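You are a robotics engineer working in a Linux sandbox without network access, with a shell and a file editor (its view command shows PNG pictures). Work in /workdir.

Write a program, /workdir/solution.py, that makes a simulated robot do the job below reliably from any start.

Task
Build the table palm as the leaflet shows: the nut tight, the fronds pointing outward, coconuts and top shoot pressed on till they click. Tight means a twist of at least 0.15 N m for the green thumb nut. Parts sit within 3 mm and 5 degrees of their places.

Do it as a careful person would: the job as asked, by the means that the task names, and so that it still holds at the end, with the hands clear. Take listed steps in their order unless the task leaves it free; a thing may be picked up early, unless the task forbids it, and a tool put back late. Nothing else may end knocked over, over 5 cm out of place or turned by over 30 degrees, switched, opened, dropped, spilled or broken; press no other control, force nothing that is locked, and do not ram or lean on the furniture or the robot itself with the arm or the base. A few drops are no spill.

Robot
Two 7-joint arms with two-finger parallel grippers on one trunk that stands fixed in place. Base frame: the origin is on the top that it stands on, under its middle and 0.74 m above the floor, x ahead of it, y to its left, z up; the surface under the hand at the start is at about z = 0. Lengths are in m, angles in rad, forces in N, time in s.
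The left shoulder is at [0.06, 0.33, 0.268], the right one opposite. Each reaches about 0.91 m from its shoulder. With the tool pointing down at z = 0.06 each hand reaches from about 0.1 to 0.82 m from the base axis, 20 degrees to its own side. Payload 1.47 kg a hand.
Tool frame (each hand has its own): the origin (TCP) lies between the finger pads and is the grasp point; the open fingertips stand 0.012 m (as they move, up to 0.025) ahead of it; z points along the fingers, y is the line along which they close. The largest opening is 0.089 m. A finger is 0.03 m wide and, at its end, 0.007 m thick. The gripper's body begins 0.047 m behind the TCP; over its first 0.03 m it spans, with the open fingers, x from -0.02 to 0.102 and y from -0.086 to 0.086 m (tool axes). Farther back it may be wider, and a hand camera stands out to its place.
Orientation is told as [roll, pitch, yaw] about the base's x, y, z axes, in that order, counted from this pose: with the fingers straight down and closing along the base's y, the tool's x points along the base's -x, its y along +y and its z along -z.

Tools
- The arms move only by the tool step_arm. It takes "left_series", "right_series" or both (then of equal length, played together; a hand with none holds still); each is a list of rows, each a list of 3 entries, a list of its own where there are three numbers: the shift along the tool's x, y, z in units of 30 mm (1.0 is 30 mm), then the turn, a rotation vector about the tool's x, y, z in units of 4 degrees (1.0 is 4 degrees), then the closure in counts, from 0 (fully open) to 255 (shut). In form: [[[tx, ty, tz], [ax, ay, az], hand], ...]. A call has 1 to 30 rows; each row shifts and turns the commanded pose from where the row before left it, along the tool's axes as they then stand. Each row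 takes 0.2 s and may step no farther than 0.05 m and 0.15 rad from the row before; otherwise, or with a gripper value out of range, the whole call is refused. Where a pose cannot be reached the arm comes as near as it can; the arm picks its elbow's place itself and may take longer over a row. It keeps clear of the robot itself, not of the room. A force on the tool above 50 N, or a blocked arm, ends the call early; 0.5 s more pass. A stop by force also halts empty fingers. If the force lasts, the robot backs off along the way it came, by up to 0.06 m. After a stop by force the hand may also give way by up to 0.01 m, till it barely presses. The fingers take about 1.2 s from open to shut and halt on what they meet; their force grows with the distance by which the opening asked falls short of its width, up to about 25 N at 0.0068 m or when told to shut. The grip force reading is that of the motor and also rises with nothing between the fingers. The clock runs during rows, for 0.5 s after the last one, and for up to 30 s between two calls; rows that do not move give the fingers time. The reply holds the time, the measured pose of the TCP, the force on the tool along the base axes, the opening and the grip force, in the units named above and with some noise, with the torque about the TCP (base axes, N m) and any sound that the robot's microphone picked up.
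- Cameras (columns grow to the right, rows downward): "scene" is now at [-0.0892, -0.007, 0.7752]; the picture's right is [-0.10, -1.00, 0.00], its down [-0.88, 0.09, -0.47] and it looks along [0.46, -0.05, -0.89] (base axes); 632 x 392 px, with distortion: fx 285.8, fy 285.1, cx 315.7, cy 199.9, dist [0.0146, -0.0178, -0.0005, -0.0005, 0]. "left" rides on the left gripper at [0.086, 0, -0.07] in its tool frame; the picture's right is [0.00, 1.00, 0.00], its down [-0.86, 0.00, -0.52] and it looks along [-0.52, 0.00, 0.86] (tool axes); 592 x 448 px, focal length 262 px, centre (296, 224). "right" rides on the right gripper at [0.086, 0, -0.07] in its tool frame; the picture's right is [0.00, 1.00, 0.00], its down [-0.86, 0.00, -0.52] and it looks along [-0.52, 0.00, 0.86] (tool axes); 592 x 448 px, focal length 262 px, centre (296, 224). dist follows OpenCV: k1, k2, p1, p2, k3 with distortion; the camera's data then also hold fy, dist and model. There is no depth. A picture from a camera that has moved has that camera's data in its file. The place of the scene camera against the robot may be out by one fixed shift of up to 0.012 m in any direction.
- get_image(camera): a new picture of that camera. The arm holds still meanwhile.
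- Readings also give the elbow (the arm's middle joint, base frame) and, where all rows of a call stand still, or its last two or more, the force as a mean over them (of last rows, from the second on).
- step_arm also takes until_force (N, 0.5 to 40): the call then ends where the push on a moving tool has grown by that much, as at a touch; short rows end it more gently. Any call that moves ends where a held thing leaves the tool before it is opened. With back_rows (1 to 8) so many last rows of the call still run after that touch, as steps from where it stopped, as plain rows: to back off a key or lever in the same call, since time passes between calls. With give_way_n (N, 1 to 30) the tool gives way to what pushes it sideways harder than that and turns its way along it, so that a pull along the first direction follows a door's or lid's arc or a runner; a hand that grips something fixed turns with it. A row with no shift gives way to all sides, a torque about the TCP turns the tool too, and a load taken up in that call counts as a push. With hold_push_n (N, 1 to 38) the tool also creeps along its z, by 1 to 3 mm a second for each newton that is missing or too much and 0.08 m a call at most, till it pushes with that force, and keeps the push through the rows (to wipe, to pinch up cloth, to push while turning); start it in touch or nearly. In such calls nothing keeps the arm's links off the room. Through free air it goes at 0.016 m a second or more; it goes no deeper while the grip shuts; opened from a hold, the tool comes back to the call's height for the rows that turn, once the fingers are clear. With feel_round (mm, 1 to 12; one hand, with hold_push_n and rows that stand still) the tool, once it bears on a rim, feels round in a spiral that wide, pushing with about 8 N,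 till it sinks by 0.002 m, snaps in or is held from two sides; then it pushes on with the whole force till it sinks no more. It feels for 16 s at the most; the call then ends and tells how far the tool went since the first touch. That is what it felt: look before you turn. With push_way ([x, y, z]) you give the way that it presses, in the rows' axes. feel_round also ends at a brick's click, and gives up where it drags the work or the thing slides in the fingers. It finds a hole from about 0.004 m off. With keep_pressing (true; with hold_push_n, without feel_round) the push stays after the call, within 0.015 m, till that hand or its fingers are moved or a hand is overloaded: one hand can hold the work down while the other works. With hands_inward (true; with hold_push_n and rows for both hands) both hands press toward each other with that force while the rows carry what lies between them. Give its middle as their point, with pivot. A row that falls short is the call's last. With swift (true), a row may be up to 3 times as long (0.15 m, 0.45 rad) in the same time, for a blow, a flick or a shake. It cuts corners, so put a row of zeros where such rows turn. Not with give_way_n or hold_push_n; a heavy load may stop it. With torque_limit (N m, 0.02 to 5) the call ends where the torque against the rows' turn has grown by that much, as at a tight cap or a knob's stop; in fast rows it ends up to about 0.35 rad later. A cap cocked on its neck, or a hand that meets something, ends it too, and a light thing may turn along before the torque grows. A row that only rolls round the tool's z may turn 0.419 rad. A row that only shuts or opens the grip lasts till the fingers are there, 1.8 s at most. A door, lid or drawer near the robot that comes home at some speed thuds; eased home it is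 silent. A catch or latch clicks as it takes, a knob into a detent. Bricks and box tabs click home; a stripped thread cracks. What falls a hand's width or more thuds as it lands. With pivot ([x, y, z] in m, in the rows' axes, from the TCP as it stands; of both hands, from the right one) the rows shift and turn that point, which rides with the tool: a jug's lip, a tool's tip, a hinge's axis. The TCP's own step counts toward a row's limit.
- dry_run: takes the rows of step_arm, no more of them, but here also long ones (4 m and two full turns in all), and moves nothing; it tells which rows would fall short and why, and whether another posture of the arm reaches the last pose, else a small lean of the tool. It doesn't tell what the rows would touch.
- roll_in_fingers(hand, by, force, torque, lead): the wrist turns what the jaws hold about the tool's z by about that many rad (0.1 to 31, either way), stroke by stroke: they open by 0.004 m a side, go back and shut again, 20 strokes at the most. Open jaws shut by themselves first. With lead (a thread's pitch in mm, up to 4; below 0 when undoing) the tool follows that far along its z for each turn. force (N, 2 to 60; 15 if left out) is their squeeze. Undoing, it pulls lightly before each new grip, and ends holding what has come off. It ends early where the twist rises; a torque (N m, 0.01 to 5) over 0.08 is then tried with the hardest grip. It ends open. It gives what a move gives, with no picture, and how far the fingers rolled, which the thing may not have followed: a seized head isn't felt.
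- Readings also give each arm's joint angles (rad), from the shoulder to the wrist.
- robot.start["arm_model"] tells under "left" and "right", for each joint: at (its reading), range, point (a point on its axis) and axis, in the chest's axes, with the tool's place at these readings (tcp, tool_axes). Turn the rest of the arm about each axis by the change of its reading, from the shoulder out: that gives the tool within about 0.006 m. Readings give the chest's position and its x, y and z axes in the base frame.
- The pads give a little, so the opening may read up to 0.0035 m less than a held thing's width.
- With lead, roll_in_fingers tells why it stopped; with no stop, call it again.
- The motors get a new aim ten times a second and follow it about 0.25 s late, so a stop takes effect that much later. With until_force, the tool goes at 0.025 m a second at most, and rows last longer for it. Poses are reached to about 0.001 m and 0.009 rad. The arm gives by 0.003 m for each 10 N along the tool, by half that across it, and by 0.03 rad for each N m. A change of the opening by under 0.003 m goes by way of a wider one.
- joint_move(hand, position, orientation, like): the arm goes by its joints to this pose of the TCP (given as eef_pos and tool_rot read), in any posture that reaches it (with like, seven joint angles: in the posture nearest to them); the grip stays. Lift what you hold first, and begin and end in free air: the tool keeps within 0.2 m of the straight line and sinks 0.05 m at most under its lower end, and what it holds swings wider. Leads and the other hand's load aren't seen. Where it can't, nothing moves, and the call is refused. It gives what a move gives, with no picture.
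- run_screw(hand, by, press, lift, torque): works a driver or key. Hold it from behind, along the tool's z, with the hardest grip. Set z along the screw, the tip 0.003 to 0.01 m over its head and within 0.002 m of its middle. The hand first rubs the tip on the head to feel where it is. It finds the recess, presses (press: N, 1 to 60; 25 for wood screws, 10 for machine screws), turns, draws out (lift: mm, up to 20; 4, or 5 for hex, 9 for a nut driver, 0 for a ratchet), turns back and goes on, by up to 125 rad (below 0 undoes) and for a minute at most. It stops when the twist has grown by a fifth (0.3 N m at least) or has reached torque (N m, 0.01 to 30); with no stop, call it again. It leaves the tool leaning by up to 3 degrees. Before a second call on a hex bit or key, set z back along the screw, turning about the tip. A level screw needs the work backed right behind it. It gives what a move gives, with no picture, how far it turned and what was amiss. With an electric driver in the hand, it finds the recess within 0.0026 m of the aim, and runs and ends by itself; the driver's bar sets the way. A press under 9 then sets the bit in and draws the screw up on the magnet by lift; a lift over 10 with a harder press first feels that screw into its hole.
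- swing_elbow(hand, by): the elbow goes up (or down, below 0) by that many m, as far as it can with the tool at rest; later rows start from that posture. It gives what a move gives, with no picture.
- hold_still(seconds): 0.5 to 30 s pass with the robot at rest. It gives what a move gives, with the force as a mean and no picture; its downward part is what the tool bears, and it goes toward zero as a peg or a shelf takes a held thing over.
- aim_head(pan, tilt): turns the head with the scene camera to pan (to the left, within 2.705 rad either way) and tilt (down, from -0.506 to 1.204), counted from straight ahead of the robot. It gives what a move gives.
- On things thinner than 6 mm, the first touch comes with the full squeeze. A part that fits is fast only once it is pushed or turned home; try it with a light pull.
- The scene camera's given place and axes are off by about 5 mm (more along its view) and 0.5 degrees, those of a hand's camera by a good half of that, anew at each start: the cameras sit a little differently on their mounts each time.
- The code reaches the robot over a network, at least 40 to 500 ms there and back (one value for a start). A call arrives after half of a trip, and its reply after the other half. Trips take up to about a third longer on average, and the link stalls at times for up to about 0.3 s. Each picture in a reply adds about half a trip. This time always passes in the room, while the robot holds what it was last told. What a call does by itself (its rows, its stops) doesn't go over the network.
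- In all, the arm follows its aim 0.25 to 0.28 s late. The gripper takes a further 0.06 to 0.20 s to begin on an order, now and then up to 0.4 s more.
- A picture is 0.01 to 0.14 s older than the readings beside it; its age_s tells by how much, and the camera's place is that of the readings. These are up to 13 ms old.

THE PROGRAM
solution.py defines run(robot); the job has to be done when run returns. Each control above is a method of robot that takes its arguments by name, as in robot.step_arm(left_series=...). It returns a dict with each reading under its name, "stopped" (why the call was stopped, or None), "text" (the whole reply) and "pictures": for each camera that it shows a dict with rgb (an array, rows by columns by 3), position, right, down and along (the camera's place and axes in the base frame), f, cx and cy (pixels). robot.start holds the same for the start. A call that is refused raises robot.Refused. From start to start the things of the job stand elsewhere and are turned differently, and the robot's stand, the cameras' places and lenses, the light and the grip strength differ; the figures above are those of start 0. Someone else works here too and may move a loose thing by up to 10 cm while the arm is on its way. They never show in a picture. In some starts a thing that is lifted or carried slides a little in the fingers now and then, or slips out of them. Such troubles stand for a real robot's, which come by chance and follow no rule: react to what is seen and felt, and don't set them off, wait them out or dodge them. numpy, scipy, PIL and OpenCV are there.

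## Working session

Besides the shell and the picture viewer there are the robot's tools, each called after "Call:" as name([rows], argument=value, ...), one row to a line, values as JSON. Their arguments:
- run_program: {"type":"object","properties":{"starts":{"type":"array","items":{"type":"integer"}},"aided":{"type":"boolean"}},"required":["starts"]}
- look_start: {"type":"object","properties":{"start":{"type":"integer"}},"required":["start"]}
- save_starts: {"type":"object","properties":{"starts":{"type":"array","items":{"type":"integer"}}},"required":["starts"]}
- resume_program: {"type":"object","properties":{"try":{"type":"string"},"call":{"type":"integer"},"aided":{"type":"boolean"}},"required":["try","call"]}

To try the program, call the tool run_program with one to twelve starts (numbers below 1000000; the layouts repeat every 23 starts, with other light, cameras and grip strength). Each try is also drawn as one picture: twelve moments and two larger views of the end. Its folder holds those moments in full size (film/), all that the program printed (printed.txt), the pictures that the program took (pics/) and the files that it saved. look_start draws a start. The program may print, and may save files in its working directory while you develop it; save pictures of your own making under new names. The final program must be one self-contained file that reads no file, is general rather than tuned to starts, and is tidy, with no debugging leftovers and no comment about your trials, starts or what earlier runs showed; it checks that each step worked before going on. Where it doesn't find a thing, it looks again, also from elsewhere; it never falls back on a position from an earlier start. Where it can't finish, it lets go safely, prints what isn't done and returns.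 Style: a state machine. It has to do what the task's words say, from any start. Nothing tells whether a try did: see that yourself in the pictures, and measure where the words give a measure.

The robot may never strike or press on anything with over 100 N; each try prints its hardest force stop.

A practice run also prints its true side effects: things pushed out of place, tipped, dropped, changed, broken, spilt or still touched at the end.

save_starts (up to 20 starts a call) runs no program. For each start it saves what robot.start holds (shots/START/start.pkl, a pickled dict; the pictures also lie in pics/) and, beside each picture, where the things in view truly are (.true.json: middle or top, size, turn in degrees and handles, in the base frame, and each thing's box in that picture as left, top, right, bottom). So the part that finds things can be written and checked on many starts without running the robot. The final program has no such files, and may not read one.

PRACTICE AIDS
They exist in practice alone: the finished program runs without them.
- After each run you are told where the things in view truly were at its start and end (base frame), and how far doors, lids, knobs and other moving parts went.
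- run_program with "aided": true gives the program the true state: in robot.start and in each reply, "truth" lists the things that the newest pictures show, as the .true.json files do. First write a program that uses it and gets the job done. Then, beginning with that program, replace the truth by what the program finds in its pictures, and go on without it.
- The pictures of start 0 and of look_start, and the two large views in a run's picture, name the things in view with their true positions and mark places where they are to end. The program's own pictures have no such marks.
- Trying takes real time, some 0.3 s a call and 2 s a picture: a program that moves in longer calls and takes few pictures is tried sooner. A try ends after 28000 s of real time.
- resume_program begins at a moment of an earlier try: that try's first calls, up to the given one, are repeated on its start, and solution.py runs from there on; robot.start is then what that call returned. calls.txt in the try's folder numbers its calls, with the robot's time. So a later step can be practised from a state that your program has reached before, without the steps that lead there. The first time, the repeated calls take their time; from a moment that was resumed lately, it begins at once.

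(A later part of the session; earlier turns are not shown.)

```bash
cd /workdir/dev; cat src/a_geometry.py src/b_arm.py
```

```text
"""Builds the table palm: rings, collar, coconuts, crown, nut, fronds and top shoot."""
import copy
import itertools
from collections import Counter
from dataclasses import dataclass, field
from functools import cached_property, lru_cache

import cv2
import numpy as np
from scipy import ndimage
from scipy.spatial import ConvexHull
from scipy.spatial.transform import Rotation

MM = 0.001
DEG = np.pi / 180
DOWNWARD = np.diag([-1.0, 1.0, -1.0])


class Setback(Exception):
    """A step did not work out; the state machine decides how to go on."""


# ---------------------------------------------------------------- geometry

def first(pair):
    return pair[0]


def frame(position=(0, 0, 0), axes=np.eye(3)):
    pose = np.eye(4)
    pose[:3, :3], pose[:3, 3] = axes, position
    return pose


def shift(x=0.0, y=0.0, z=0.0):
    return frame((x, y, z))


def turn(x=0.0, y=0.0, z=0.0):
    return frame(axes=Rotation.from_rotvec((x, y, z)).as_matrix())


def inverse(pose):
    return np.linalg.inv(pose)


def carry(pose, points):
    """Points of a frame (or of a stack of frames) in the frame above it."""
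    moved = np.asarray(points, float) @ np.swapaxes(pose[..., :3, :3], -1, -2)
    return moved + (pose[..., None, :3, 3] if np.ndim(points) > 1 else pose[..., :3, 3])


def spin(axes):
    return Rotation.from_matrix(axes[..., :3, :3]).as_rotvec()


def difference(pose, origin):
    """Shift and turn, along the base's axes, that lead from origin to pose."""
    return np.r_[pose[:3, 3] - origin[:3, 3], spin(pose[:3, :3] @ origin[:3, :3].T)]


def nudged(pose, change):
    return frame(pose[:3, 3] + change[:3], turn(*change[3:])[:3, :3] @ pose[:3, :3])


def norm(vectors):
    return np.linalg.norm(vectors, axis=-1)


def unit(vectors):
    return vectors / np.maximum(norm(vectors), 1e-12)[..., None]


def wrap(angle, period=2 * np.pi):
    return (angle + period / 2) % period - period / 2


def heading(vector):
    return np.arctan2(vector[..., 1], vector[..., 0])


def angle_between(a, b):
    return np.arccos(np.clip(np.sum(unit(np.asarray(a, float)) * unit(np.asarray(b, float)), axis=-1), -1, 1))


def tool_pose(position, yaw, tilt=0.0, roll=0.0):
    """Fingers down, the camera on the side `yaw`; a positive tilt raises the camera."""
    return shift(*position) @ turn(z=yaw + np.pi) @ turn(x=roll, y=tilt) @ frame(axes=DOWNWARD)


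def tool_angles(pose):
    """The yaw, tilt and roll that tool_pose takes."""
    axes = pose[..., :3, :3] @ DOWNWARD
    yaw = np.arctan2(axes[..., 1, 0] - axes[..., 0, 1], axes[..., 0, 0] + axes[..., 1, 1])
    lean = spin(Rotation.from_rotvec(np.multiply.outer(-yaw, (0, 0, 1.0))).as_matrix() @ axes)
    return wrap(yaw - np.pi), lean[..., 1], lean[..., 0]


def straight(start, goal, step=0.03, swing=0.1):
    """Poses on the straight way from start to goal, the start left out."""
    change = difference(goal, start)
    count = int(max(1, np.ceil(norm(change[:3]) / step - 1e-6), np.ceil(norm(change[3:]) / swing - 1e-6)))
    return [nudged(start, change * k / count) for k in range(1, count + 1)]


def circle(radius, z, corners=36, centre=(0, 0)):
    angles = np.arange(corners) * 2 * np.pi / corners
    return np.c_[centre[0] + radius * np.cos(angles), centre[1] + radius * np.sin(angles), np.full(corners, z)]


def lathe(*profile, corners=36):
    return np.vstack([circle(radius, z, corners) for radius, z in profile])


def grid(xs, ys, zs):
    return np.array(list(itertools.product(xs, ys, zs)), float)


# ---------------------------------------------------------------- arms

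OPEN, SHUT = 0.0885, 0.0
ROWS_PER_CALL = 30


def fingertip(gap):
    """How far the fingertips stand ahead of the TCP at this opening."""
    return np.interp(gap, [0, .008, .019, .037, .054, .072, .0885],
                     [.0238, .0243, .0244, .0236, .0214, .0175, .0113])


class Arm:
    """One arm: its kinematics, the pose it was last told, and its moves."""

    def __init__(self, robot, side):
        self.robot, self.side, self.readings = robot, side, robot.start
        model = robot.start["arm_model"][side]
        chest = frame(robot.start["chest position"], np.transpose(robot.start["chest axes"]))
        self.rest = np.array(model["at"])
        self.limits = np.array(model["range"])
        self.axes = unit(np.array(model["axis"]) @ chest[:3, :3].T)
        self.pivots = carry(chest, model["point"])
        self.rest_pose = chest @ frame(model["tcp"], Rotation.from_matrix(np.transpose(model["tool_axes"])).as_matrix())
        self.shoulder = self.pivots[0]
        self.outward = np.sign(self.shoulder[1])
        self.bias = np.zeros(3)
        self.mount = np.eye(4)
        self.closure = 0
        self.aim, self.aim_weight = self.pose, 1

    @property
    def pose(self):
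        axes = Rotation.from_euler("xyz", self.readings[self.side + "_tool_rot"]).as_matrix()
        return frame(self.bias + self.readings[self.side + "_eef_pos"], axes @ DOWNWARD)

    @property
    def joints(self):
        return np.array(self.readings[self.side + "_joint angles"])

    @property
    def gap(self):
        return self.readings[self.side + "_finger_gap"]

    @property
    def force(self):
        return np.array(self.readings[self.side + "_ft_force"])

    def chain(self, joints):
        """Tool poses, joint axes and joint pivots for a stack of postures."""
        link = np.tile(np.eye(4), (len(joints), 1, 1))
        axes, pivots = [], []
        for axis, pivot, angles in zip(self.axes, self.pivots, (joints - self.rest).T):
            axes.append(link[:, :3, :3] @ axis)
            pivots.append(carry(link, pivot))
            hinge = np.tile(np.eye(4), (len(joints), 1, 1))
            hinge[:, :3, :3] = Rotation.from_rotvec(np.outer(angles, axis)).as_matrix()
            hinge[:, :3, 3] = pivot - hinge[:, :3, :3] @ pivot
            link = link @ hinge
        return link @ self.rest_pose, np.stack(axes, 1), np.stack(pivots, 1)

    def postures(self, poses):
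        """Joint angles for a stack of tool poses, and each one's room to the arm's limits (below 0: out of reach)."""
        wrists = poses[:, :3, 3] - 0.15 * poses[:, :3, 2] - self.shoulder
        bearing = heading(wrists)
        twist = wrap(tool_angles(poses)[0] - bearing)
        lean = np.arcsin(np.clip(np.sum(poses[:, :2, 2] * unit(wrists[:, :2]), axis=1), -1, 1))
        zero = np.zeros(len(poses))
        lift = np.interp(norm(wrists[:, :2]), [0.2, 0.45, 0.72], [-0.5, 0.2, 0.9])
        bend = np.interp(norm(wrists[:, :2]), [0.2, 0.45, 0.72], [2.9, 2.2, 1.0])
        joints = np.c_[-self.outward * bearing, lift, zero, bend, zero, np.pi - lift - bend - lean,
                       self.outward * twist]
        free = [0, 1, 3, 4, 5, 6]
        for _ in range(14):
            reached, axes, pivots = self.chain(joints)
            error = np.c_[poses[:, :3, 3] - reached[:, :3, 3],
                          0.3 * spin(poses[:, :3, :3] @ np.swapaxes(reached[:, :3, :3], 1, 2))]
            levers = np.concatenate([np.cross(axes, reached[:, None, :3, 3] - pivots), 0.3 * axes], 2)[:, free]
            normal = levers @ np.swapaxes(levers, 1, 2) + 1e-4 * np.eye(6)
            step = np.linalg.solve(normal, levers @ error[..., None])[..., 0]
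            joints[:, free] += step / np.maximum(1, np.abs(step).max(1) / 0.5)[:, None]
        room = np.minimum(joints - self.limits[:, 0], self.limits[:, 1] - joints)
        room[:, 3] = np.minimum(room[:, 3], joints[:, 3] - 0.45)
        room[:, 6] -= 0.1
        return joints, np.where(norm(error) < 1 * MM, room.min(1), -1.0)

    def polar(self, pose, wound=None):
        """Radius, bearing and height about the shoulder, the hand's twist against that bearing, tilt and roll."""
        offset = pose[:3, 3] - self.shoulder
        yaw, tilt, roll = tool_angles(pose)
        twist = yaw - heading(offset)
        near = 0.0 if wound is None else self.outward * wound
        return np.array([norm(offset[:2]), heading(offset), pose[2, 3], near + wrap(twist - near), tilt, roll])

    def from_polar(self, radius, bearing, height, twist=0.0, tilt=0.0, roll=0.0):
        x, y = self.shoulder[:2] + radius * np.array([np.cos(bearing), np.sin(bearing)])
        return tool_pose((x, y, height), bearing + twist, tilt, roll)

    def sweep(self, stations):
        """Poses that lead round the shoulder from one polar station through the others."""
        poses = []
        for start, end in zip(stations, stations[1:]):
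            change = end - start
            length = norm(np.array([change[0], change[1] * max(start[0], end[0]), change[2]]))
            turning = max(abs(change[1] + change[3]), abs(change[3]), abs(change[1])) + norm(change[4:])
            count = int(max(1, np.ceil(length / 0.034), np.ceil(turning / 0.135)))
            poses += [self.from_polar(*(start + change * k / count)) for k in range(1, count + 1)]
        return poses

    def arc(self, goal):
        """Poses that lead to goal without winding the wrist past its ends."""
        return self.sweep([self.polar(self.aim, self.joints[6]), self.polar(goal)])

    def rows(self, poses, start=None):
        rows, before = [], self.aim if start is None else start
        for pose in poses:
            step = inverse(before) @ pose
            rows.append([(step[:3, 3] / 0.03).tolist(), (spin(step) / (4 * DEG)).tolist(), self.closure])
            before = pose
        return rows

    def reaches(self, poses):
        """Whether the robot itself says that it can follow these poses."""
        stride = int(np.ceil(len(poses) / ROWS_PER_CALL))
        reply = self.robot.dry_run(**{self.side + "_series": self.rows(poses[::-1][::stride][::-1])})
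        return not reply.get(self.side + " hand would fall short")

    def note(self, reply, aim=None):
        """Takes a reply in; without `aim` the commanded pose is unknown and is taken from the readings."""
        self.readings = reply
        if aim is None:
            self.aim, self.aim_weight = self.pose, 1
        else:
            self.aim = aim
        return reply

    def play(self, poses, settle=1, **options):
        """Follows the poses, a row each; gives the last reply."""
        poses = list(poses) + [poses[-1]] * settle
        for begin in range(0, len(poses), ROWS_PER_CALL):
            part = poses[begin:begin + ROWS_PER_CALL]
            reply = self.robot.step_arm(**{self.side + "_series": self.rows(part)}, **options)
            if reply["stopped"] or fell_short(reply) or "hold_push_n" in options or "give_way_n" in options:
                return self.note(reply)
            self.note(reply, part[-1])
        if settle > 1 and norm(self.force) < 2.5:
            self.aim_weight = min(self.aim_weight + 1, 8)
            self.aim = nudged(self.aim, difference(self.pose, self.aim) / self.aim_weight)
        return reply

    def glide(self, goal, step=0.03, **options):
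        return self.play(straight(self.aim, goal, step), **options)

    def set_gap(self, gap):
        self.closure = 255 if gap <= SHUT else int(np.clip(round((0.0905 - gap) / 0.000358), 0, 255))
        return self.play([self.aim], settle=0)

    def look(self):
        view = View(self.robot.get_image(camera=self.side)["pictures"][self.side], self)
        correction = 0.6 * np.clip(view.tool[:3, 3] - self.pose[:3, 3], -1.5 * MM, 1.5 * MM)
        self.bias, self.aim = self.bias + correction, shift(*correction) @ self.aim
        return view


def fell_short(reply):
    return "out of reach" in reply["text"]


def play_together(paths, settle=1):
    """Moves both arms at once, each along its own poses."""
    length = max(len(poses) for poses in paths.values()) + settle
    paths = {arm: list(poses) + [poses[-1]] * (length - len(poses)) for arm, poses in paths.items()}
    for begin in range(0, length, ROWS_PER_CALL):
        parts = {arm: poses[begin:begin + ROWS_PER_CALL] for arm, poses in paths.items()}
        reply = next(iter(paths)).robot.step_arm(**{arm.side + "_series": arm.rows(parts[arm]) for arm in paths})
        spoilt = reply["stopped"] or fell_short(reply)
        for arm in paths:
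            arm.note(reply, None if spoilt else parts[arm][-1])
        if spoilt:
            return False
    return True
```

```bash
cd /workdir/dev; cat src/j_plan.py
```

```text
# ---------------------------------------------------------------- ways to hold a part

@dataclass(eq=False)
class Grip:
    """Where the fingers close on a shape (mm, degrees): about `centre`, along the y axis as turned by `axes`.

    The fingertips go `depth` past the centre but stay above `floor`; `slides` move them along the tool's x."""
    centre: tuple
    width: float
    floor: float
    tilts: tuple
    slides: tuple = (0,)
    spin_step: float = 15
    depth: float = 6
    mounts: bool = True
    cost: float = 0.0
    axes: np.ndarray = field(default_factory=turn)


def carrying(centre, width, spin_step=30, slides=(0,), **more):
    """A grip from any side that serves to move or turn a part, but not to mount it."""
    return Grip(centre, width, 1.8, tuple(range(-180, 180, 15)), slides, spin_step, mounts=False, **more)


LEANING = tuple(range(-30, 61, 10))
GRIPS = {
    **{ring: [Grip((0, 0, 11.4), width, 1.8, (-27, -31, -35, -37, 54), (-9, 3, 6), 30), carrying((0, 0, 11.4), width)]
       for ring, width in zip(RINGS, (50.2, 42.2, 34.8))},
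    COLLAR: [Grip((0, 0, 20), 21.6, 11, (0, -12, 12, -24, 24, -34, 45), (-7, 0, 7), depth=8),
             carrying((0, 0, 20), 21.6), carrying((0, 0, 4), 69.6, depth=4)],
    CROWN: [Grip((0, 0, 21), 28, 15.8, (0, -10, 10, -22, 22, -34, 34), (-9, -4, 0, 4, 9)),
            carrying((0, 0, 7), 84.8, cost=2)],
    NUT: [Grip((0, 0, 13), 25.2, 3, (0,), depth=7), carrying((0, 0, 13), 25.2, depth=4)],
    COCONUT: [Grip((0, 0, 16), 20.4, 9.5, LEANING, (-7, 0, 7)), carrying((0, 0, 16), 20.4, 15)],
    SHOOT: [Grip((0, 0, 14), 13.6, 9, LEANING, (-7, 0, 7)), carrying((0, 0, 14), 13.6, 15)],
    FROND: [Grip((-1, 0, 31), 5.8, 0, (-32, 32), (-10, 10), 180, 3),
            Grip((0, 0, 23), 9.2, 14.5, (-10, 0, 10), (0,), 180, 7, cost=2),
            carrying((0, 0, 16), 5.8, 180, (-9, 0, 9), depth=5),
            carrying((53, 0, 44.2), 8, 180, axes=turn(y=5 * DEG) @ turn(x=-90 * DEG), cost=0.3),
            carrying((53, 0, 42), 31.4, 180, cost=1.5)]}
UNSEEN_BULK = {FROND: [np.vstack([grid((x,), (-width, width), heights) for x, width, heights in (
    (0, 0.1, (28, 31)), (10, 2.9, (31, 33.5)), (18, 5.3, (34, 38)), (34, 10.2, (40, 43)))]) * MM]}


@dataclass(eq=False)
class Hold:
    """A pose of the tool in a part's frame. Holds of one family differ only by the part's symmetry."""
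    grip: Grip
    pose: np.ndarray
    cost: float
    family: tuple
    opening: float = 0.0
    misread: np.ndarray = None

    @property
    def width(self):
        return self.grip.width * MM


def holds(grip, lying=None):
    """The ways to apply a grip, the fingertips as deep as its floor and the table under a part `lying` so allow."""
    found, width = [], grip.width * MM
    corners = grid((-0.0155, 0.0155), (-width / 2 - 0.007, width / 2 + 0.007), (0,))
    origin = shift(*np.multiply(grip.centre, MM)) @ grip.axes
    for spun, tilt in itertools.product(np.arange(0, 360, grip.spin_step), grip.tilts):
        centred = origin @ tool_pose((0, 0, 0), spun * DEG, tilt * DEG)
        limits, awkward = [(centred, grip.floor * MM)] if centred[2, 2] < -0.3 else [], 0.0
        if lying is not None:
            world = lying @ centred
            if world[2, 2] > -0.4 or abs(world[2, 1]) > 0.45:
                continue
            limits.append((world, 1.8 * MM))
            awkward = 1.2 * (1 + world[2, 2]) + 3 * abs(world[2, 1])
        for slide in grip.slides:
            ends = corners - (slide * MM, 0, 0)
            depth = min([grip.depth * MM] + [(carry(pose, ends)[:, 2].min() - floor) / -pose[2, 2] for pose, floor in limits])
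            if depth > 1.4 * MM:
                cost = grip.cost + 0.25 * (grip.depth - depth / MM) + 0.03 * abs(slide) + awkward
                family = (grip.centre, grip.mounts, tilt, slide, spun if grip.spin_step == 180 else 0)
                found.append(Hold(grip, centred @ shift(-slide * MM, 0, depth - fingertip(width)), cost, family))
    return found


@lru_cache(maxsize=None)
def shape_points(shape):
    return skin(shape.solids + UNSEEN_BULK.get(shape, []), 2.5 * MM)


def points_of(parts):
    return np.vstack([np.zeros((0, 3))] + [carry(part.pose, shape_points(part.shape)) for part in parts])


def hand_distance(tool, gap, points, way=(0, 0, 0), enough=5 * MM):
    """About how near the hand comes to these points, at this pose and while it moves straight from it by `way`."""
    local = np.float32(tool[:3, :3].T) @ np.float32(points - tool[:3, 3]).T
    nearest = enough
    for solid in hand_solids(round(gap, 4)):
        swept = np.vstack([solid, solid + way @ tool[:3, :3]])
        near = local
        for axis, low, high in zip(range(3), swept.min(0) - enough, swept.max(0) + enough):
            near = near[:, (near[axis] > low) & (near[axis] < high)]
        if near.size:
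            faces = ConvexHull(swept).equations
            nearest = min(nearest, (faces[:, :3] @ near + faces[:, 3:]).max(0).min())
        if nearest < 0:
            break
    return nearest


def fits(shape, hold):
    """Whether the fingers reach the gripped faces without meeting the rest of the part."""
    return hand_distance(hold.pose, hold.width + (7 if shape is SHOOT else 1.2) * MM, shape_points(shape)) > 0


def hands_agree(giving, taking):
    """Whether two hands can hold a part together, and each draw straight back from it."""
    if angle_between(giving.pose[:3, 2], taking.pose[:3, 2]) < 55 * DEG:
        return False
    for moving, resting in ((taking, giving), (giving, taking)):
        points = carry(resting.pose, np.vstack(hand_points(round(resting.width, 3))))
        for gap in (moving.width, min(moving.width + WIDE, OPEN)):
            if hand_distance(moving.pose, gap, points, -STAND_OFF * moving.pose[:3, 2]) < 3.5 * MM:
                return False
    return True


# ---------------------------------------------------------------- planning a part's way to its seat

WIDE, NARROW, STAND_OFF = 14 * MM, 7 * MM, 40 * MM
UP = np.array([0, 0, 1.0])


@dataclass(eq=False)
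class Step:
    """Take, put down, hand over or mount: by which arm and hold, and where the part is then."""
    kind: str
    cost: float
    arm: Arm
    hold: Hold
    pose: np.ndarray


def cheapest(steps):
    return min(filter(None, steps), key=lambda step: step.cost, default=None)


class Planner:
    """Finds the next step that brings a part to one of its seats, with a given number of changes of hold."""

    def __init__(self, table, part, seats):
        self.table, self.part, self.shape, self.seats = table, part, part.shape, seats
        self.others = [other for other in table.parts if other is not part]
        self.built = [other for other in self.others if other.state == "built"]
        self.ground = Relief(table.clutter, table.columns)
        self.loose, self.all = table.relief(part, *self.built), table.relief(part)
        self.known = {}

    def remembered(self, key, work, *arguments):
            self.known[key] = work(*arguments)

    def opening(self, pose, hold):
        """The widest opening with which the hand can come down on the part at `pose`, or 0."""
        tool, own = pose @ hold.pose, carry(pose, shape_points(self.shape))
        near = self.remembered(pose.tobytes(), points_of,
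                               (other for other in self.others if norm(other.middle[:2] - pose[:2, 3]) < 0.25))
        if fits(self.shape, hold):
            for play in (WIDE, NARROW):
                gap = min(hold.width + play, OPEN)
                if (self.ground.hand_clearance(tool[None], gap)[0] > 0
                        and hand_distance(tool, gap, own, 0.05 * UP) > 1 * MM
                        and hand_distance(tool, gap, near, 0.06 * UP) > 1.2 * MM):
                    return gap
        return 0.0

    def takes(self, pose, mounting_only):
        """Yields the ways to take the part at `pose`: the best of each family and arm, best first."""
        options = []
        for arm, grip in itertools.product(self.table.arms, GRIPS[self.shape]):
            applied = holds(grip, pose) if grip.mounts or not mounting_only else []
            if applied:
                tools = pose @ np.array([hold.pose for hold in applied])
                costs = self.table.judge(arm, tools, applied[0].width + NARROW, self.ground)
                options += [Step("take", cost + hold.cost + self.part.failures[arm.side, hold.family], arm, hold, pose)
                            for cost, hold in zip(costs, applied) if np.isfinite(cost)]
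        served = set()
        for step in sorted(options, key=lambda option: option.cost):
            if (step.arm, step.hold.family) not in served:
                step.hold.opening = self.opening(pose, step.hold)
                if step.hold.opening:
                    served.add((step.arm, step.hold.family))
                    step.cost += 0.8 * (step.hold.opening < step.hold.width + WIDE)
                    yield step

    def take(self, pose, changes):
        best, successes = None, 0
        for step in self.takes(pose, not changes):
            if best and (step.cost > best.cost or successes > (2 if changes else 12)):
                break
            onward = self.remembered((step.arm, step.hold.family, changes), self.onward, step.arm, step.hold, changes)
            if onward:
                step.cost += onward.cost
                best, successes = cheapest([best, step]), successes + 1
        return best

    def onward(self, arm, hold, changes):
        if not changes:
            return self.mount(arm, hold) if hold.grip.mounts else None
        return cheapest([self.put_down(arm, hold, changes), self.hand_over(arm, hold, changes)])

    def mount(self, arm, hold, seats=None):
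        seats = self.seats if seats is None else seats
        tools = seats @ hold.pose
        costs = self.table.judge(arm, tools, hold.width + NARROW, self.loose)
        costs += self.table.judge(arm, shift(z=ROD_TOP + 0.02 - min(seats[0][2, 3], 0.17)) @ tools, hold.width, self.loose)
        costs = costs / 2 + 1.5 * (1 + tools[:, 2, 2])
        points = self.remembered("built", points_of, self.built)
        for index in np.argsort(costs)[:np.isfinite(costs).sum()]:
            room = hand_distance(tools[index], hold.width, points, 0.03 * UP)
            if room > 0:
                room = min(room, hand_distance(tools[index], hold.width + NARROW, points, 0.03 * UP))
            if room > (1.4 * MM if hold.misread is None else 0.2 * MM):
                return Step("mount", costs[index] + 0.4 * max(4 - room / MM, 0), arm, hold, seats[index])
        return None

    def free_spots(self):
        """Clear places on the table, those near the palm first."""
        blocked = (np.maximum(self.all.heights, self.all.columns) > 0) | ~self.table.top
        room = ndimage.distance_transform_edt(~blocked) * CELL - self.shape.radius
        spots = MAP_CORNER + (np.argwhere(room[::5, ::5] > 0.012) * 5 + 0.5) * CELL
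        costs = 2 * norm(spots - self.seats[0][:2, 3]) + 30 * np.maximum(0.06 - room[cells(spots)], 0)
        chosen = []
        for spot in spots[np.argsort(costs)]:
            if len(chosen) < 6 and all(norm(spot - other) > 0.1 for other in chosen):
                chosen.append(spot)
        return chosen

    def put_down(self, arm, hold, changes=0):
        """Where to put the part down so that it can be taken better; with no `changes`, just anywhere."""
        hand = carry(hold.pose, np.vstack(hand_solids(round(hold.width + NARROW, 4))))
        symmetry = self.shape.period or 15 * DEG
        for number, rest in enumerate(self.shape.rests):
            downs = [carry(turn(z=angle), unit(np.array(rest, float))) for angle in np.arange(0, 6.28, symmetry)]
            down = max(downs, key=lambda down: down @ hold.pose[:3, 2] - 3 * abs(down @ hold.pose[:3, 1]))
            lie = self.shape.resting(down)
            if (rest is IN_RACK or down @ hold.pose[:3, 2] < 0.4 or abs(down @ hold.pose[:3, 1]) > 0.45
                    or carry(lie, hand)[:, 2].min() < 0.8 * MM):
                continue
            for order, spot in enumerate(self.remembered("spots", self.free_spots)):
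                poses = np.array([shift(*spot) @ turn(z=yaw * DEG) @ lie for yaw in range(0, 360, 20)])
                costs = self.table.judge(arm, poses @ hold.pose, hold.width + NARROW, self.all) + 0.2 * order
                for index in np.argsort(costs)[:min(3, np.isfinite(costs).sum())]:
                    again = not changes or self.remembered((number, order, arm, index // 6, changes), self.take,
                                                           poses[index], changes - 1)
                    if again:
                        return Step("put down", costs[index] + 1 + (changes and again.cost), arm, hold, poses[index])
                if np.isfinite(costs).any():
                    break
        return None

    def hand_over(self, arm, hold, changes):
        if self.shape in (COCONUT, SHOOT):
            return None
        other, steps = self.table.other(arm), []
        for taking in self.remembered("in the air", self.holds_in_the_air):
            if len(steps) < 3 and (taking.grip.mounts or changes > 1) and hands_agree(hold, taking):
                onward = self.remembered((other, taking.family, changes - 1), self.onward, other, taking, changes - 1)
                meeting = onward and self.meeting(arm, hold, taking)
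                if meeting:
                    meeting.cost += 1 + taking.cost + onward.cost + self.part.failures[other.side, taking.family]
                    steps.append(meeting)
        return cheapest(steps)

    def holds_in_the_air(self):
        found = []
        for hold in sorted((hold for grip in GRIPS[self.shape] for hold in holds(grip)), key=lambda hold: hold.cost):
            hold.opening = min(hold.width + WIDE, OPEN)
            if fits(self.shape, hold) and hand_distance(hold.pose, hold.opening, shape_points(self.shape),
                                                        -STAND_OFF * hold.pose[:3, 2]) > 1.5 * MM:
                found.append(hold)
        return found

    def meeting(self, arm, giving, taking):
        """Where in the air one arm best holds the part for the other."""
        other, one, two = self.table.other(arm), giving.pose[:3, 2], taking.pose[:3, 2]
        across = unit(one - two)
        between = unit(one + two) if norm(one + two) > 0.1 else unit(np.cross(across, giving.pose[:3, 1] + 0.01))
        level = frame(axes=Rotation.align_vectors([(0, -arm.outward, 0), (0, 0, -1)], [across, between])[0].as_matrix())
        poses = np.array([shift(*place) @ turn(z=yaw * DEG) @ turn(x=lean * DEG) @ turn(y=swing * DEG) @ level
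                          @ shift(*-self.shape.middle)
                          for place in ((0.3, 0, 0.25), (0.42, 0, 0.25), (0.3, 0, 0.36), (0.42, 0, 0.36))
                          for yaw in (-30, 0, 30) for lean in (-20, 0, 20) for swing in range(-90, 91, 30)])
        costs = np.zeros(len(poses))
        for hand, tool in ((arm, giving.pose), (other, taking.pose), (other, taking.pose @ shift(z=-STAND_OFF))):
            left = np.isfinite(costs)
            if not left.any():
                return None
            tools = poses[left] @ tool
            costs[left] += self.table.judge(hand, tools, OPEN, self.all) / 2 + 2 * np.maximum(tools[:, 2, 2] + 0.4, 0)
            costs[left] += np.where(self.all.hand_clearance(tools, OPEN) < 0.04, np.inf, 0)
        best = costs.argmin()
        return Step("hand over", costs[best], other, taking, poses[best]) if np.isfinite(costs[best]) else None
```

```bash
cd /workdir/dev; cat src/c_view.py src/d_hand.py src/e_fit.py
```

```text
# ---------------------------------------------------------------- pictures

LENS = shift(0.086, 0, -0.07) @ turn(y=-31.14 * DEG) @ turn(z=90 * DEG)


def camera_frame(picture):
    axes = np.array([picture["right"], picture["down"], picture["along"]], float).T
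    return frame(picture["position"], Rotation.from_matrix(axes).as_matrix())


def hue(colours):
    """Red and blue against green, on a log scale: a colour without its brightness."""
    logs = np.log(np.maximum(colours, 0) + 4)
    return logs[..., [0, 2]] - logs[..., 1:2]


def sample(image, pixels):
    pixels = np.asarray(pixels, np.float32)
    flat = pixels.reshape(-1, 2)
    padded = np.pad(flat, ((0, 256 - len(flat) % 256), (0, 0))).reshape(-1, 256, 2)
    values = cv2.remap(image, padded, None, cv2.INTER_LINEAR).reshape((-1,) + image.shape[2:])
    return values[:len(flat)].reshape(pixels.shape[:-1] + image.shape[2:])


class View:
    """A picture from a hand's camera."""

    def __init__(self, picture, arm):
        self.arm, self.gap = arm, arm.gap
        self.rgb = np.ascontiguousarray(picture["rgb"])
        self.size = np.array(self.rgb.shape[1::-1])
        self.focal = picture["f"]
        self.centre = np.array([picture["cx"], picture["cy"]]) - 0.5
        self.told = camera_frame(picture)
        self.tool = self.told @ inverse(LENS)
        self.liked = None, None

    @cached_property
    def halved(self):
        half = object.__new__(View)
        half.arm, half.gap, half.told, half.tool, half.liked = self.arm, self.gap, self.told, self.tool, (None, None)
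        half.size, half.focal, half.centre = self.size // 2, self.focal / 2, (self.centre - 0.5) / 2
        half.rgb = cv2.resize(self.rgb, tuple(half.size), interpolation=cv2.INTER_AREA)
        half.free = cv2.erode(self.free, np.ones((2, 2)))[1::2, 1::2]
        return half

    def without(self, parts):
        """The same picture, with these parts left out like the hand."""
        other, covered = copy.copy(self), np.zeros_like(self.free)
        for part in parts:
            for solid in part.shape.solids:
                self.paint(covered, carry(part.pose, solid), 1)
        other.__dict__.pop("halved", None)
        other.free = self.free * (1 - cv2.dilate(covered, np.ones((7, 7))))
        return other

    def coarse(self, place):
        """The picture at a size that gives about a millimetre a pixel at this place."""
        return self.halved if norm(self.eye - place) < 0.21 else self

    @cached_property
    def colour(self):
        return cv2.GaussianBlur(self.rgb.astype(np.float32), (0, 0), 0.6)

    @cached_property
    def free(self):
        """The pixels that the hand does not hide."""
        free = np.zeros(self.rgb.shape[:2], np.uint8)
        free[3:-3, 3:-3] = 1
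        for solid in hand_solids(self.gap)[:5]:
            self.paint(free, carry(self.tool, solid), 0)
        return cv2.erode(free, np.ones((3, 3)))

    @cached_property
    def edges(self):
        """How clear an edge (0 to 255) lies at each pixel, across each of eight directions."""
        across, down = (cv2.Sobel(self.colour, -1, *order, scale=1 / 8) for order in ((1, 0), (0, 1)))
        xx, xy, yy = (cv2.transform(a * b, np.ones((1, 3))) for a, b in ((across, across), (across, down), (down, down)))
        total = np.sqrt(xx + yy)
        directions = np.arange(8) * np.pi / 8
        along = [np.cos(a) ** 2 * xx + np.sin(2 * a) * xy + np.sin(a) ** 2 * yy for a in directions]
        slopes = [np.maximum(total * (np.maximum(square, 0) / (xx + yy + 1e-6)) ** 2 - 1, 0) for square in along]
        return np.array([255 * slope / (slope + 4) for slope in slopes], np.uint8)

    @cached_property
    def sparkle(self):
        """How much whiter each pixel is than those round it."""
        pale = self.rgb.min(2).astype(np.float32)
        return cv2.GaussianBlur(pale, (0, 0), 1.2) - cv2.GaussianBlur(pale, (0, 0), 2.4)

    @cached_property
    def white_spots(self):
        """Pixel positions of small bright dots."""
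        pale, peak = self.rgb.min(2).astype(np.float32), self.sparkle
        rows, columns = np.nonzero((peak == cv2.dilate(peak, np.ones((3, 3)))) & (peak > 3) & (self.free > 0))
        spots = []
        for index, (dy, dx) in ((columns, (0, 1)), (rows, (1, 0))):
            before, here, after = (peak[rows + k * dy, columns + k * dx] for k in (-1, 0, 1))
            spots.append(index + (after - before) / (2 * (2 * here - before - after) + 1e-6))
        spots = np.column_stack(spots)
        if not len(spots):
            return spots
        round_about = sample(pale, spots[:, None] + circle(4.0, 0, 12)[:, :2])
        centre = sample(pale, spots)
        return spots[np.sort(round_about)[:, -2] < centre - 0.5 * (centre - np.median(round_about, 1))]

    def likeness(self, shape):
        if self.liked[0] is not shape:
            self.liked = shape, np.uint8(255 * np.sqrt(shape.likeness(hue(self.colour))))
        return self.liked[1]

    def shows(self, pixels):
        return sample(self.free, pixels) > 0

    @property
    def pose(self):
        return self.told @ self.arm.mount

    @property
    def eye(self):
        return self.pose[:3, 3]

    def local(self, points):
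        pose = self.pose
        return (np.asarray(points) - pose[:3, 3]) @ pose[:3, :3]

    def project(self, points):
        local = self.local(points)
        return local[..., :2] / np.maximum(local[..., 2:], 1e-3) * self.focal + self.centre

    def rays(self, pixels):
        flat = (np.asarray(pixels, float) - self.centre) / self.focal
        return np.concatenate([flat, np.ones(flat.shape[:-1] + (1,))], -1) @ self.pose[:3, :3].T

    def on_level(self, pixels, z):
        rays = self.rays(pixels)
        return self.eye + rays * ((z - self.eye[2]) / np.minimum(rays[..., 2], -1e-3))[..., None]

    def paint(self, image, points, value):
        """Fills the outline of a convex solid."""
        outline = cv2.convexHull(np.clip(self.project(points) * 16, -1e6, 1e6).astype(np.int32))
        cv2.fillConvexPoly(image, outline, value, shift=4)

    def level_map(self, z):
        """The matrix that takes (x, y, 1) on the level z to pixels."""
        lens = np.array([[self.focal, 0, self.centre[0]], [0, self.focal, self.centre[1]], [0, 0, 1]])
        seen = inverse(self.pose)[:3]
        return lens @ np.c_[seen[:, :2], seen[:, 2] * z + seen[:, 3]]


def surface_points(views):
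    """Points on the things in three pictures taken side by side, by sweeping a level through the room."""
    main, others = views[0], views[1:]
    size, above = tuple(main.size), main.eye[2]
    baseline = max(norm(view.eye - main.eye) for view in others)
    levels = [-0.04]
    while levels[-1] < above - 0.11:
        depth = above - levels[-1]
        levels.append(levels[-1] + depth ** 2 / main.focal / baseline * (0.8 + 4 * max(levels[-1], 0) / above))
    levels = np.r_[np.linspace(-0.9, -0.6, 4), levels]
    detail = [view.colour - cv2.GaussianBlur(view.colour, (0, 0), 2.5) for view in views]
    detail = [image * cv2.erode(view.free, np.ones((9, 9)))[..., None] for image, view in zip(detail, views)]
    costs = np.empty((len(levels), size[1], size[0]), np.float32)
    add_up = np.ones((1, 3), np.float32)
    strength = cv2.blur(cv2.transform(np.abs(detail[0]), add_up), (7, 7))
    for cost, z in zip(costs, levels):
        misfits = []
        for view, image in zip(others, detail[1:]):
            warp = view.level_map(z) @ np.linalg.inv(main.level_map(z))
            moved = cv2.warpPerspective(image, warp, size, flags=cv2.INTER_LINEAR | cv2.WARP_INVERSE_MAP)
            misfits.append(cv2.blur(cv2.transform(cv2.absdiff(moved, detail[0]), add_up), (7, 7)))
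        cost[:] = (misfits[0] + misfits[1] + np.maximum(*misfits)) / 3
    best = np.clip(costs.argmin(0), 1, len(levels) - 2)
    before, least, after = (np.take_along_axis(costs, (best + k)[None], 0)[0] for k in (-1, 0, 1))
    fine = best + np.clip((before - after) / (2 * np.maximum(before, after) - 2 * least + 1e-6), -0.5, 0.5)
    for k in range(-2, 3):
        np.put_along_axis(costs, np.clip(best + k, 0, len(levels) - 1)[None], np.inf, 0)
    sure = (least < 0.72 * costs.min(0)) & (least < 0.7 * strength) & (best > 4) & (main.free > 0)
    sure &= np.abs(cv2.medianBlur(fine.astype(np.float32), 5) - fine) < 1
    patches, _ = ndimage.label(sure & (ndimage.maximum_filter(best * sure, 3) - best <= 2))
    sure = (np.bincount(patches.ravel())[patches] > 40 + 7000 * np.maximum(levels[best], 0) ** 2) & (patches > 0)
    rows, columns = np.nonzero(sure)
    return main.on_level(np.c_[columns, rows], np.interp(fine[sure], np.arange(len(levels)), levels))


# ---------------------------------------------------------------- the hand's own shape

@lru_cache(maxsize=500)
def hand_solids(gap):
    """Corners of convex pieces that make up the hand, in the tool's frame."""
    tip, half = fingertip(gap), gap / 2
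    solids = []
    for side in (1, -1):
        finger = np.vstack([grid((-.016, .016), (half + .0016, half + .007), (tip - .0013, tip - .038)),
                            grid((-.0145, .0145), (half,), (tip, tip - .036)),
                            grid((-.008, .008), (half + .012,), (tip - .015, tip - .04))])
        link = np.vstack([grid((-.012, .012), (half + .004, half + .017), (tip - .038,)),
                          grid((-.015, .015), (max(half - .006, 0), half + .038), (tip - .064,)),
                          grid((-.019, .019), (0, .055 + .7 * half), (-.068,)),
                          grid((-.022, .022), (0, .052), (-.1,))])
        solids += [finger * (1, side, 1), link * (1, side, 1)]
    body = np.vstack([grid((-.021, .029), (-.049, .049), (-.045,)), grid((-.028, .033), (-.05, .05), (-.09,)),
                      grid((-.036, .036), (-.053, .053), (-.17,))])
    back = grid((-.054, -.03), (-.017, .017), (-.08, -.117))
    camera, bracket = (np.array([(x, y, z) for x, z in profile for y in (-width, width)]) for width, profile in (
        (.022, ((.112, -.086), (.097, -.062), (.068, -.077), (.085, -.101))),
        (.012, ((.085, -.099), (.076, -.083), (.033, -.106), (.033, -.123)))))
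    wrist = lathe((.045, -.17), (.045, -.3), corners=8)
    return solids + [body, back, camera, bracket, wrist]


def finger_shape(gap):
    """The two pads and the plates that bear them, as the hand's camera sees them."""
    tip, half = fingertip(gap), gap / 2
    rounding = circle(2.5 * MM, 0, 12)[:, :2]
    pad = [(x + dx, y, tip + z + dz) for x, y, z in grid((-.012, .012), (half, half + .002), (-.0025, -.032))
           for dx, dz in rounding]
    plate = grid((-.0159, .0159), (half + .0016, half + .0069), (tip - .0013, tip - .036))
    return Shape("fingers", [np.array(solid) * (1, side, 1) for solid in (pad, plate) for side in (1, -1)])


def calibrate(arm, views):
    """Finds how the camera really sits on the hand, from pictures of the open fingers."""
    fingers, tip = finger_shape(np.mean([view.gap for view in views])), fingertip(OPEN)
    placed, best = np.eye(4), -1.0
    for depth in np.arange(-20, 21, 2.5) * MM:
        trial = shift(*(LENS[:3, 2] * depth))
        evidence = []
        for view in views:
            points, normals, _ = fingers.outline(view, view.tool @ trial)
            pixels = view.project(carry(view.tool @ trial, points))
            dark = np.uint8(255 * np.clip((110 - view.colour.max(2)) / 40, 0, 1))
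            ends = points[:, 2] > tip - np.where(points[:, 0] > 0, 0.012, 0.03)
            evidence.append(edge_evidence(view, dark, pixels[ends], normals[ends], 36))
        evidence = np.mean(evidence, 0)
        if evidence.max() > best:
            best, offset = evidence.max(), np.unravel_index(evidence.argmax(), evidence.shape)[::-1]
            distance = views[0].local(carry(views[0].tool @ trial, (0, 0, tip - 0.008)))[2]
            placed = shift(*(LENS[:3, :2] @ (np.array(offset) - 36) * distance / views[0].focal)) @ trial
    start, change = placed @ shift(z=tip), np.zeros(6)
    for reach in (4, 3, 2, 1.5):
        found = []
        for view in views:
            match = matches(fingers, view.tool @ nudged(start, change) @ shift(z=-tip), view, reach,
                            np.ones_like(view.rgb[..., 0]))
            match[3] *= match[0][:, 2] > tip - np.where(match[0][:, 0] > 0, 0.012, 0.03)
            found.append(match)

        def residuals(values):
            trial = nudged(start, values) @ shift(z=-tip)
            return np.concatenate([misfit(view, view.tool @ trial, match) for view, match in zip(views, found)])

        change = solve(residuals, change, np.array([.005] * 3 + [.002, .002, .002]), reach / 5)
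    arm.mount = inverse(LENS) @ inverse(nudged(start, change) @ shift(z=-tip)) @ LENS
    return best


# ---------------------------------------------------------------- fitting shapes to pictures

@dataclass(eq=False)
class Shape:
    """A thing made of convex solids, with the rims of its holes (marks) and its white dots (spots).

    It looks the same after a turn of `period` about its z (0: after any); `rests` are the sides it can lie on."""
    name: str
    solids: list
    hue: tuple = (0, 0)
    marks: list = field(default_factory=list)
    spots: np.ndarray = field(default_factory=lambda: np.zeros((0, 3)))
    period: float = 0.0
    rests: list = field(default_factory=list)

    @cached_property
    def corners(self):
        return np.vstack(self.solids)

    @cached_property
    def middle(self):
        return (self.corners.min(0) + self.corners.max(0)) / 2

    @cached_property
    def radius(self):
        return norm(self.corners - self.middle).max()

    @cached_property
    def faces(self):
        return [np.unique(ConvexHull(solid).equations.round(7), axis=0) for solid in self.solids]

    def resting(self, down):
        """The pose in which it lies on the table with `down` downward and its middle over the origin."""
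        pose = frame(axes=Rotation.align_vectors([(0, 0, -1)], [down])[0].as_matrix())
        return shift(*-carry(pose, self.middle)[:2], -carry(pose, self.corners)[:, 2].min()) @ pose

    @cached_property
    def lies(self):
        """For each of its rests, the poses that look different, a few degrees apart."""
        poses = []
        for down in self.rests:
            period = self.period if abs(down[2]) == 1 and not any(down[:2]) else 360 * DEG
            step = min(0.0032 / self.radius + 3 * DEG, 20 * DEG)
            yaws = np.linspace(0, period, int(period / step) + 1, endpoint=False)
            poses.append([turn(z=yaw) @ self.resting(down) for yaw in yaws])
        return poses

    def likeness(self, hues):
        """How much each of these hues is like the thing's own, from 0 to 1."""
        own = np.array(self.hue, np.float32)
        strength = norm(own)
        along, across = hues @ own / strength, hues @ np.float32([own[1], -own[0]]) / strength
        askew = across / (0.07 + 0.22 * np.maximum(along, 0.5 * strength))
        return np.exp(-0.5 * askew ** 2) * np.interp((along + 0.08) / strength, [0.35, 0.65, 2.0, 3.0], [0, 1, 1, 0])

    def hides(self, points, eye):
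        """Which points (in the shape's frame) the shape itself hides from the eye."""
        hidden = np.zeros(len(points), bool)
        for faces in self.faces:
            closing = (points - eye) @ faces[:, :3].T
            share = -(faces[:, :3] @ eye + faces[:, 3] + 0.3 * MM) / np.where(closing == 0, 1e-12, closing)
            enter = np.where(closing <= 0, share, -np.inf).max(1)
            leave = np.where(closing > 0, share, np.inf).min(1)
            hidden |= (enter < leave) & (enter < 1) & (leave > 0)
        return hidden

    def outline(self, view, pose, spacing=1.5, marks=True):
        """Points along the silhouette and the visible marks, with their outward normals in the picture."""
        loops = [solid[cv2.convexHull(view.project(carry(pose, solid)).astype(np.float32), returnPoints=False)[:, 0]]
                 for solid in self.solids]
        outer = sum(map(len, loops))
        loops += self.marks if marks else []
        starts, ends = np.vstack(loops), np.vstack([np.roll(loop, -1, 0) for loop in loops])
        sides = view.project(carry(pose, ends)) - view.project(carry(pose, starts))
        lengths = np.minimum(norm(sides), 600)
        travelled = np.arange(spacing / 2, lengths.sum() - 1e-6, spacing)
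        side = np.searchsorted(np.cumsum(lengths), travelled)
        share = 1 - (np.cumsum(lengths)[side] - travelled) / lengths[side]
        points = starts[side] + (ends - starts)[side] * share[:, None]
        normals = unit(sides[side] @ [[0, -1], [1, 0]])
        is_outer = side < outer
        keep = np.ones(len(points), bool)
        if len(self.solids) > 1 and len(points):
            covered = np.zeros(view.rgb.shape[:2], np.uint8)
            for solid in self.solids:
                view.paint(covered, carry(pose, solid), 255)
            keep = ~is_outer | (sample(covered, view.project(carry(pose, points)) + 1.6 * normals) < 150)
        if not is_outer.all():
            keep[~is_outer] = ~self.hides(points[~is_outer], carry(inverse(pose), view.eye))
        return points[keep], normals[keep], is_outer[keep]

    def seen_spots(self, view, pose):
        if not len(self.spots):
            return self.spots
        spots = self.spots[~self.hides(self.spots, carry(inverse(pose), view.eye))]
        return spots[view.shows(view.project(carry(pose, spots)))]


def shifted(view, pixels, reach):
    """Flat indices of these pixels under every shift of up to `reach`."""
    width, height = view.size
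    columns, rows = np.rint(pixels).astype(int).T[..., None] + np.arange(-reach, reach + 1)
    return np.clip(rows, 0, height - 1)[:, :, None] * width + np.clip(columns, 0, width - 1)[:, None, :]


def edge_evidence(view, likeness, pixels, normals, reach):
    """For each shift of an outline by up to `reach` pixels: how well it lies on edges with the right colour inside."""
    direction = np.rint(heading(normals) / (np.pi / 8)).astype(int) % 8
    edges = view.edges.ravel()[shifted(view, pixels, reach) + direction[:, None, None] * view.size.prod()]
    inside = 255 if likeness is None else likeness.ravel()[shifted(view, pixels - 1.2 * normals, reach)]
    return (edges.astype(np.uint16) * inside).sum(0, dtype=np.int32) / 255 ** 2 / max(len(pixels), 1)


def evidence(shape, pose, view, reach, count=90):
    """How well the picture bears a pose out (0 to about 1), for each shift by up to `reach` pixels."""
    size = shape.radius * view.focal / max(view.local(carry(pose, shape.middle))[2], 0.03)
    points, normals, outer = shape.outline(view, pose, max(1.5, 6 * size / count))
    pixels = view.project(carry(pose, points))
    if not (outer & view.shows(pixels)).sum() > 0.25 * outer.sum():
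        return np.zeros((2 * reach + 1,) * 2)
    outer, inner = outer & view.shows(pixels), ~outer & view.shows(pixels)
    total = edge_evidence(view, view.likeness(shape), pixels[outer], normals[outer], reach)
    if inner.sum() > 3:
        total *= 0.85 + 0.4 * edge_evidence(view, None, pixels[inner], normals[inner], reach)
    spots = shape.seen_spots(view, pose)
    if len(spots):
        brightness = view.sparkle.ravel()[shifted(view, view.project(carry(pose, spots)), reach)]
        total *= 0.9 + 0.4 * np.clip(brightness / 5, 0, 1).mean(0)
    return total


def nearest_edges(view, pixels, normals, reach):
    """How far along each normal the likeliest edge lies, and how strong it is."""
    steps = np.arange(-reach - 0.75, reach + 0.76, 0.25)
    profiles = sample(view.colour, pixels[:, None] + normals[:, None] * steps[:, None])
    slopes, steps = norm(profiles[:, 4:] - profiles[:, :-4]), steps[2:-2]
    peaks = (slopes[:, 1:-1] >= slopes[:, 2:]) & (slopes[:, 1:-1] >= slopes[:, :-2])
    merit = peaks * np.sqrt(slopes[:, 1:-1]) * np.exp(-0.5 * (steps[1:-1] / reach) ** 2)
    best = merit.argmax(1) + 1
    before, here, after = (slopes[np.arange(len(pixels)), best + k] for k in (-1, 0, 1))
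    offsets = steps[best] + 0.25 * np.clip((after - before) / (2 * (2 * here - before - after) + 1e-6), -1, 1)
    return offsets, here * (merit.max(1) > 0)


def matches(shape, pose, view, reach, free=None):
    """Points of the shape, the pixels that they belong at, the directions in which these hold, and weights."""
    free = view.free if free is None else free
    points, normals, _ = shape.outline(view, pose)
    found = [(np.zeros((0, 3)), np.zeros((0, 2)), np.zeros((0, 2)), np.zeros(0))]
    if len(points):
        pixels = view.project(carry(pose, points))
        offsets, strength = nearest_edges(view, pixels, normals, reach)
        pixels = pixels + normals * offsets[:, None]
        found.append((points, pixels, normals, np.clip((strength - 2) / 10, 0, 1) * (sample(free, pixels) > 0)))
    spots = shape.seen_spots(view, pose)
    if len(spots) and len(view.white_spots):
        distances = norm(view.project(carry(pose, spots))[:, None] - view.white_spots)
        pixels, weights = view.white_spots[distances.argmin(1)], 3.0 * (distances.min(1) < reach + 0.5)
        found += [(spots, pixels, np.tile(axis, (len(spots), 1)), weights) for axis in np.eye(2)]
    return [np.concatenate(column) for column in zip(*found)]


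def misfit(view, pose, match):
    points, pixels, normals, weights = match
    return np.sum((view.project(carry(pose, points)) - pixels) * normals, axis=1) * weights


def solve(residuals, start, spread, scale):
    """Robust least squares for changes whose likely sizes are `spread`, going on from `start`."""
    values = np.array(start, float)
    for _ in range(3):
        errors = residuals(values)
        slopes = np.column_stack([(residuals(values + step) - errors) / 1e-5 for step in 1e-5 * np.eye(len(values))])
        slopes = slopes * spread
        weighted = slopes.T / (1 + (errors / scale) ** 2) / (4 * scale) ** 2
        normal = weighted @ slopes + np.eye(len(values))
        values -= spread * np.linalg.solve(normal, weighted @ errors + values / spread)
    return values


def refine(shape, pose, views, spread, reaches=(5, 3, 2, 1.5), pivot=None, axes=np.eye(3)):
    """The pose near the given one that fits the pictures best; `spread` is its leeway (shift, turn) along `axes`."""
    pivot = shift(*(shape.middle if pivot is None else pivot))
    start, back = pose @ pivot, inverse(pivot)
    change, spread = np.zeros(6), np.asarray(spread, float)

    def changed(values):
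        return nudged(start, np.r_[axes @ values[:3], axes @ values[3:]]) @ back

    for reach in reaches:
        found = [matches(shape, changed(change), view, reach) for view in views]

        def residuals(values):
            trial = changed(values)
            return np.concatenate([misfit(view, trial, match) for view, match in zip(views, found)])

        change = solve(residuals, change, spread, reach / 5)
    return changed(change)
```

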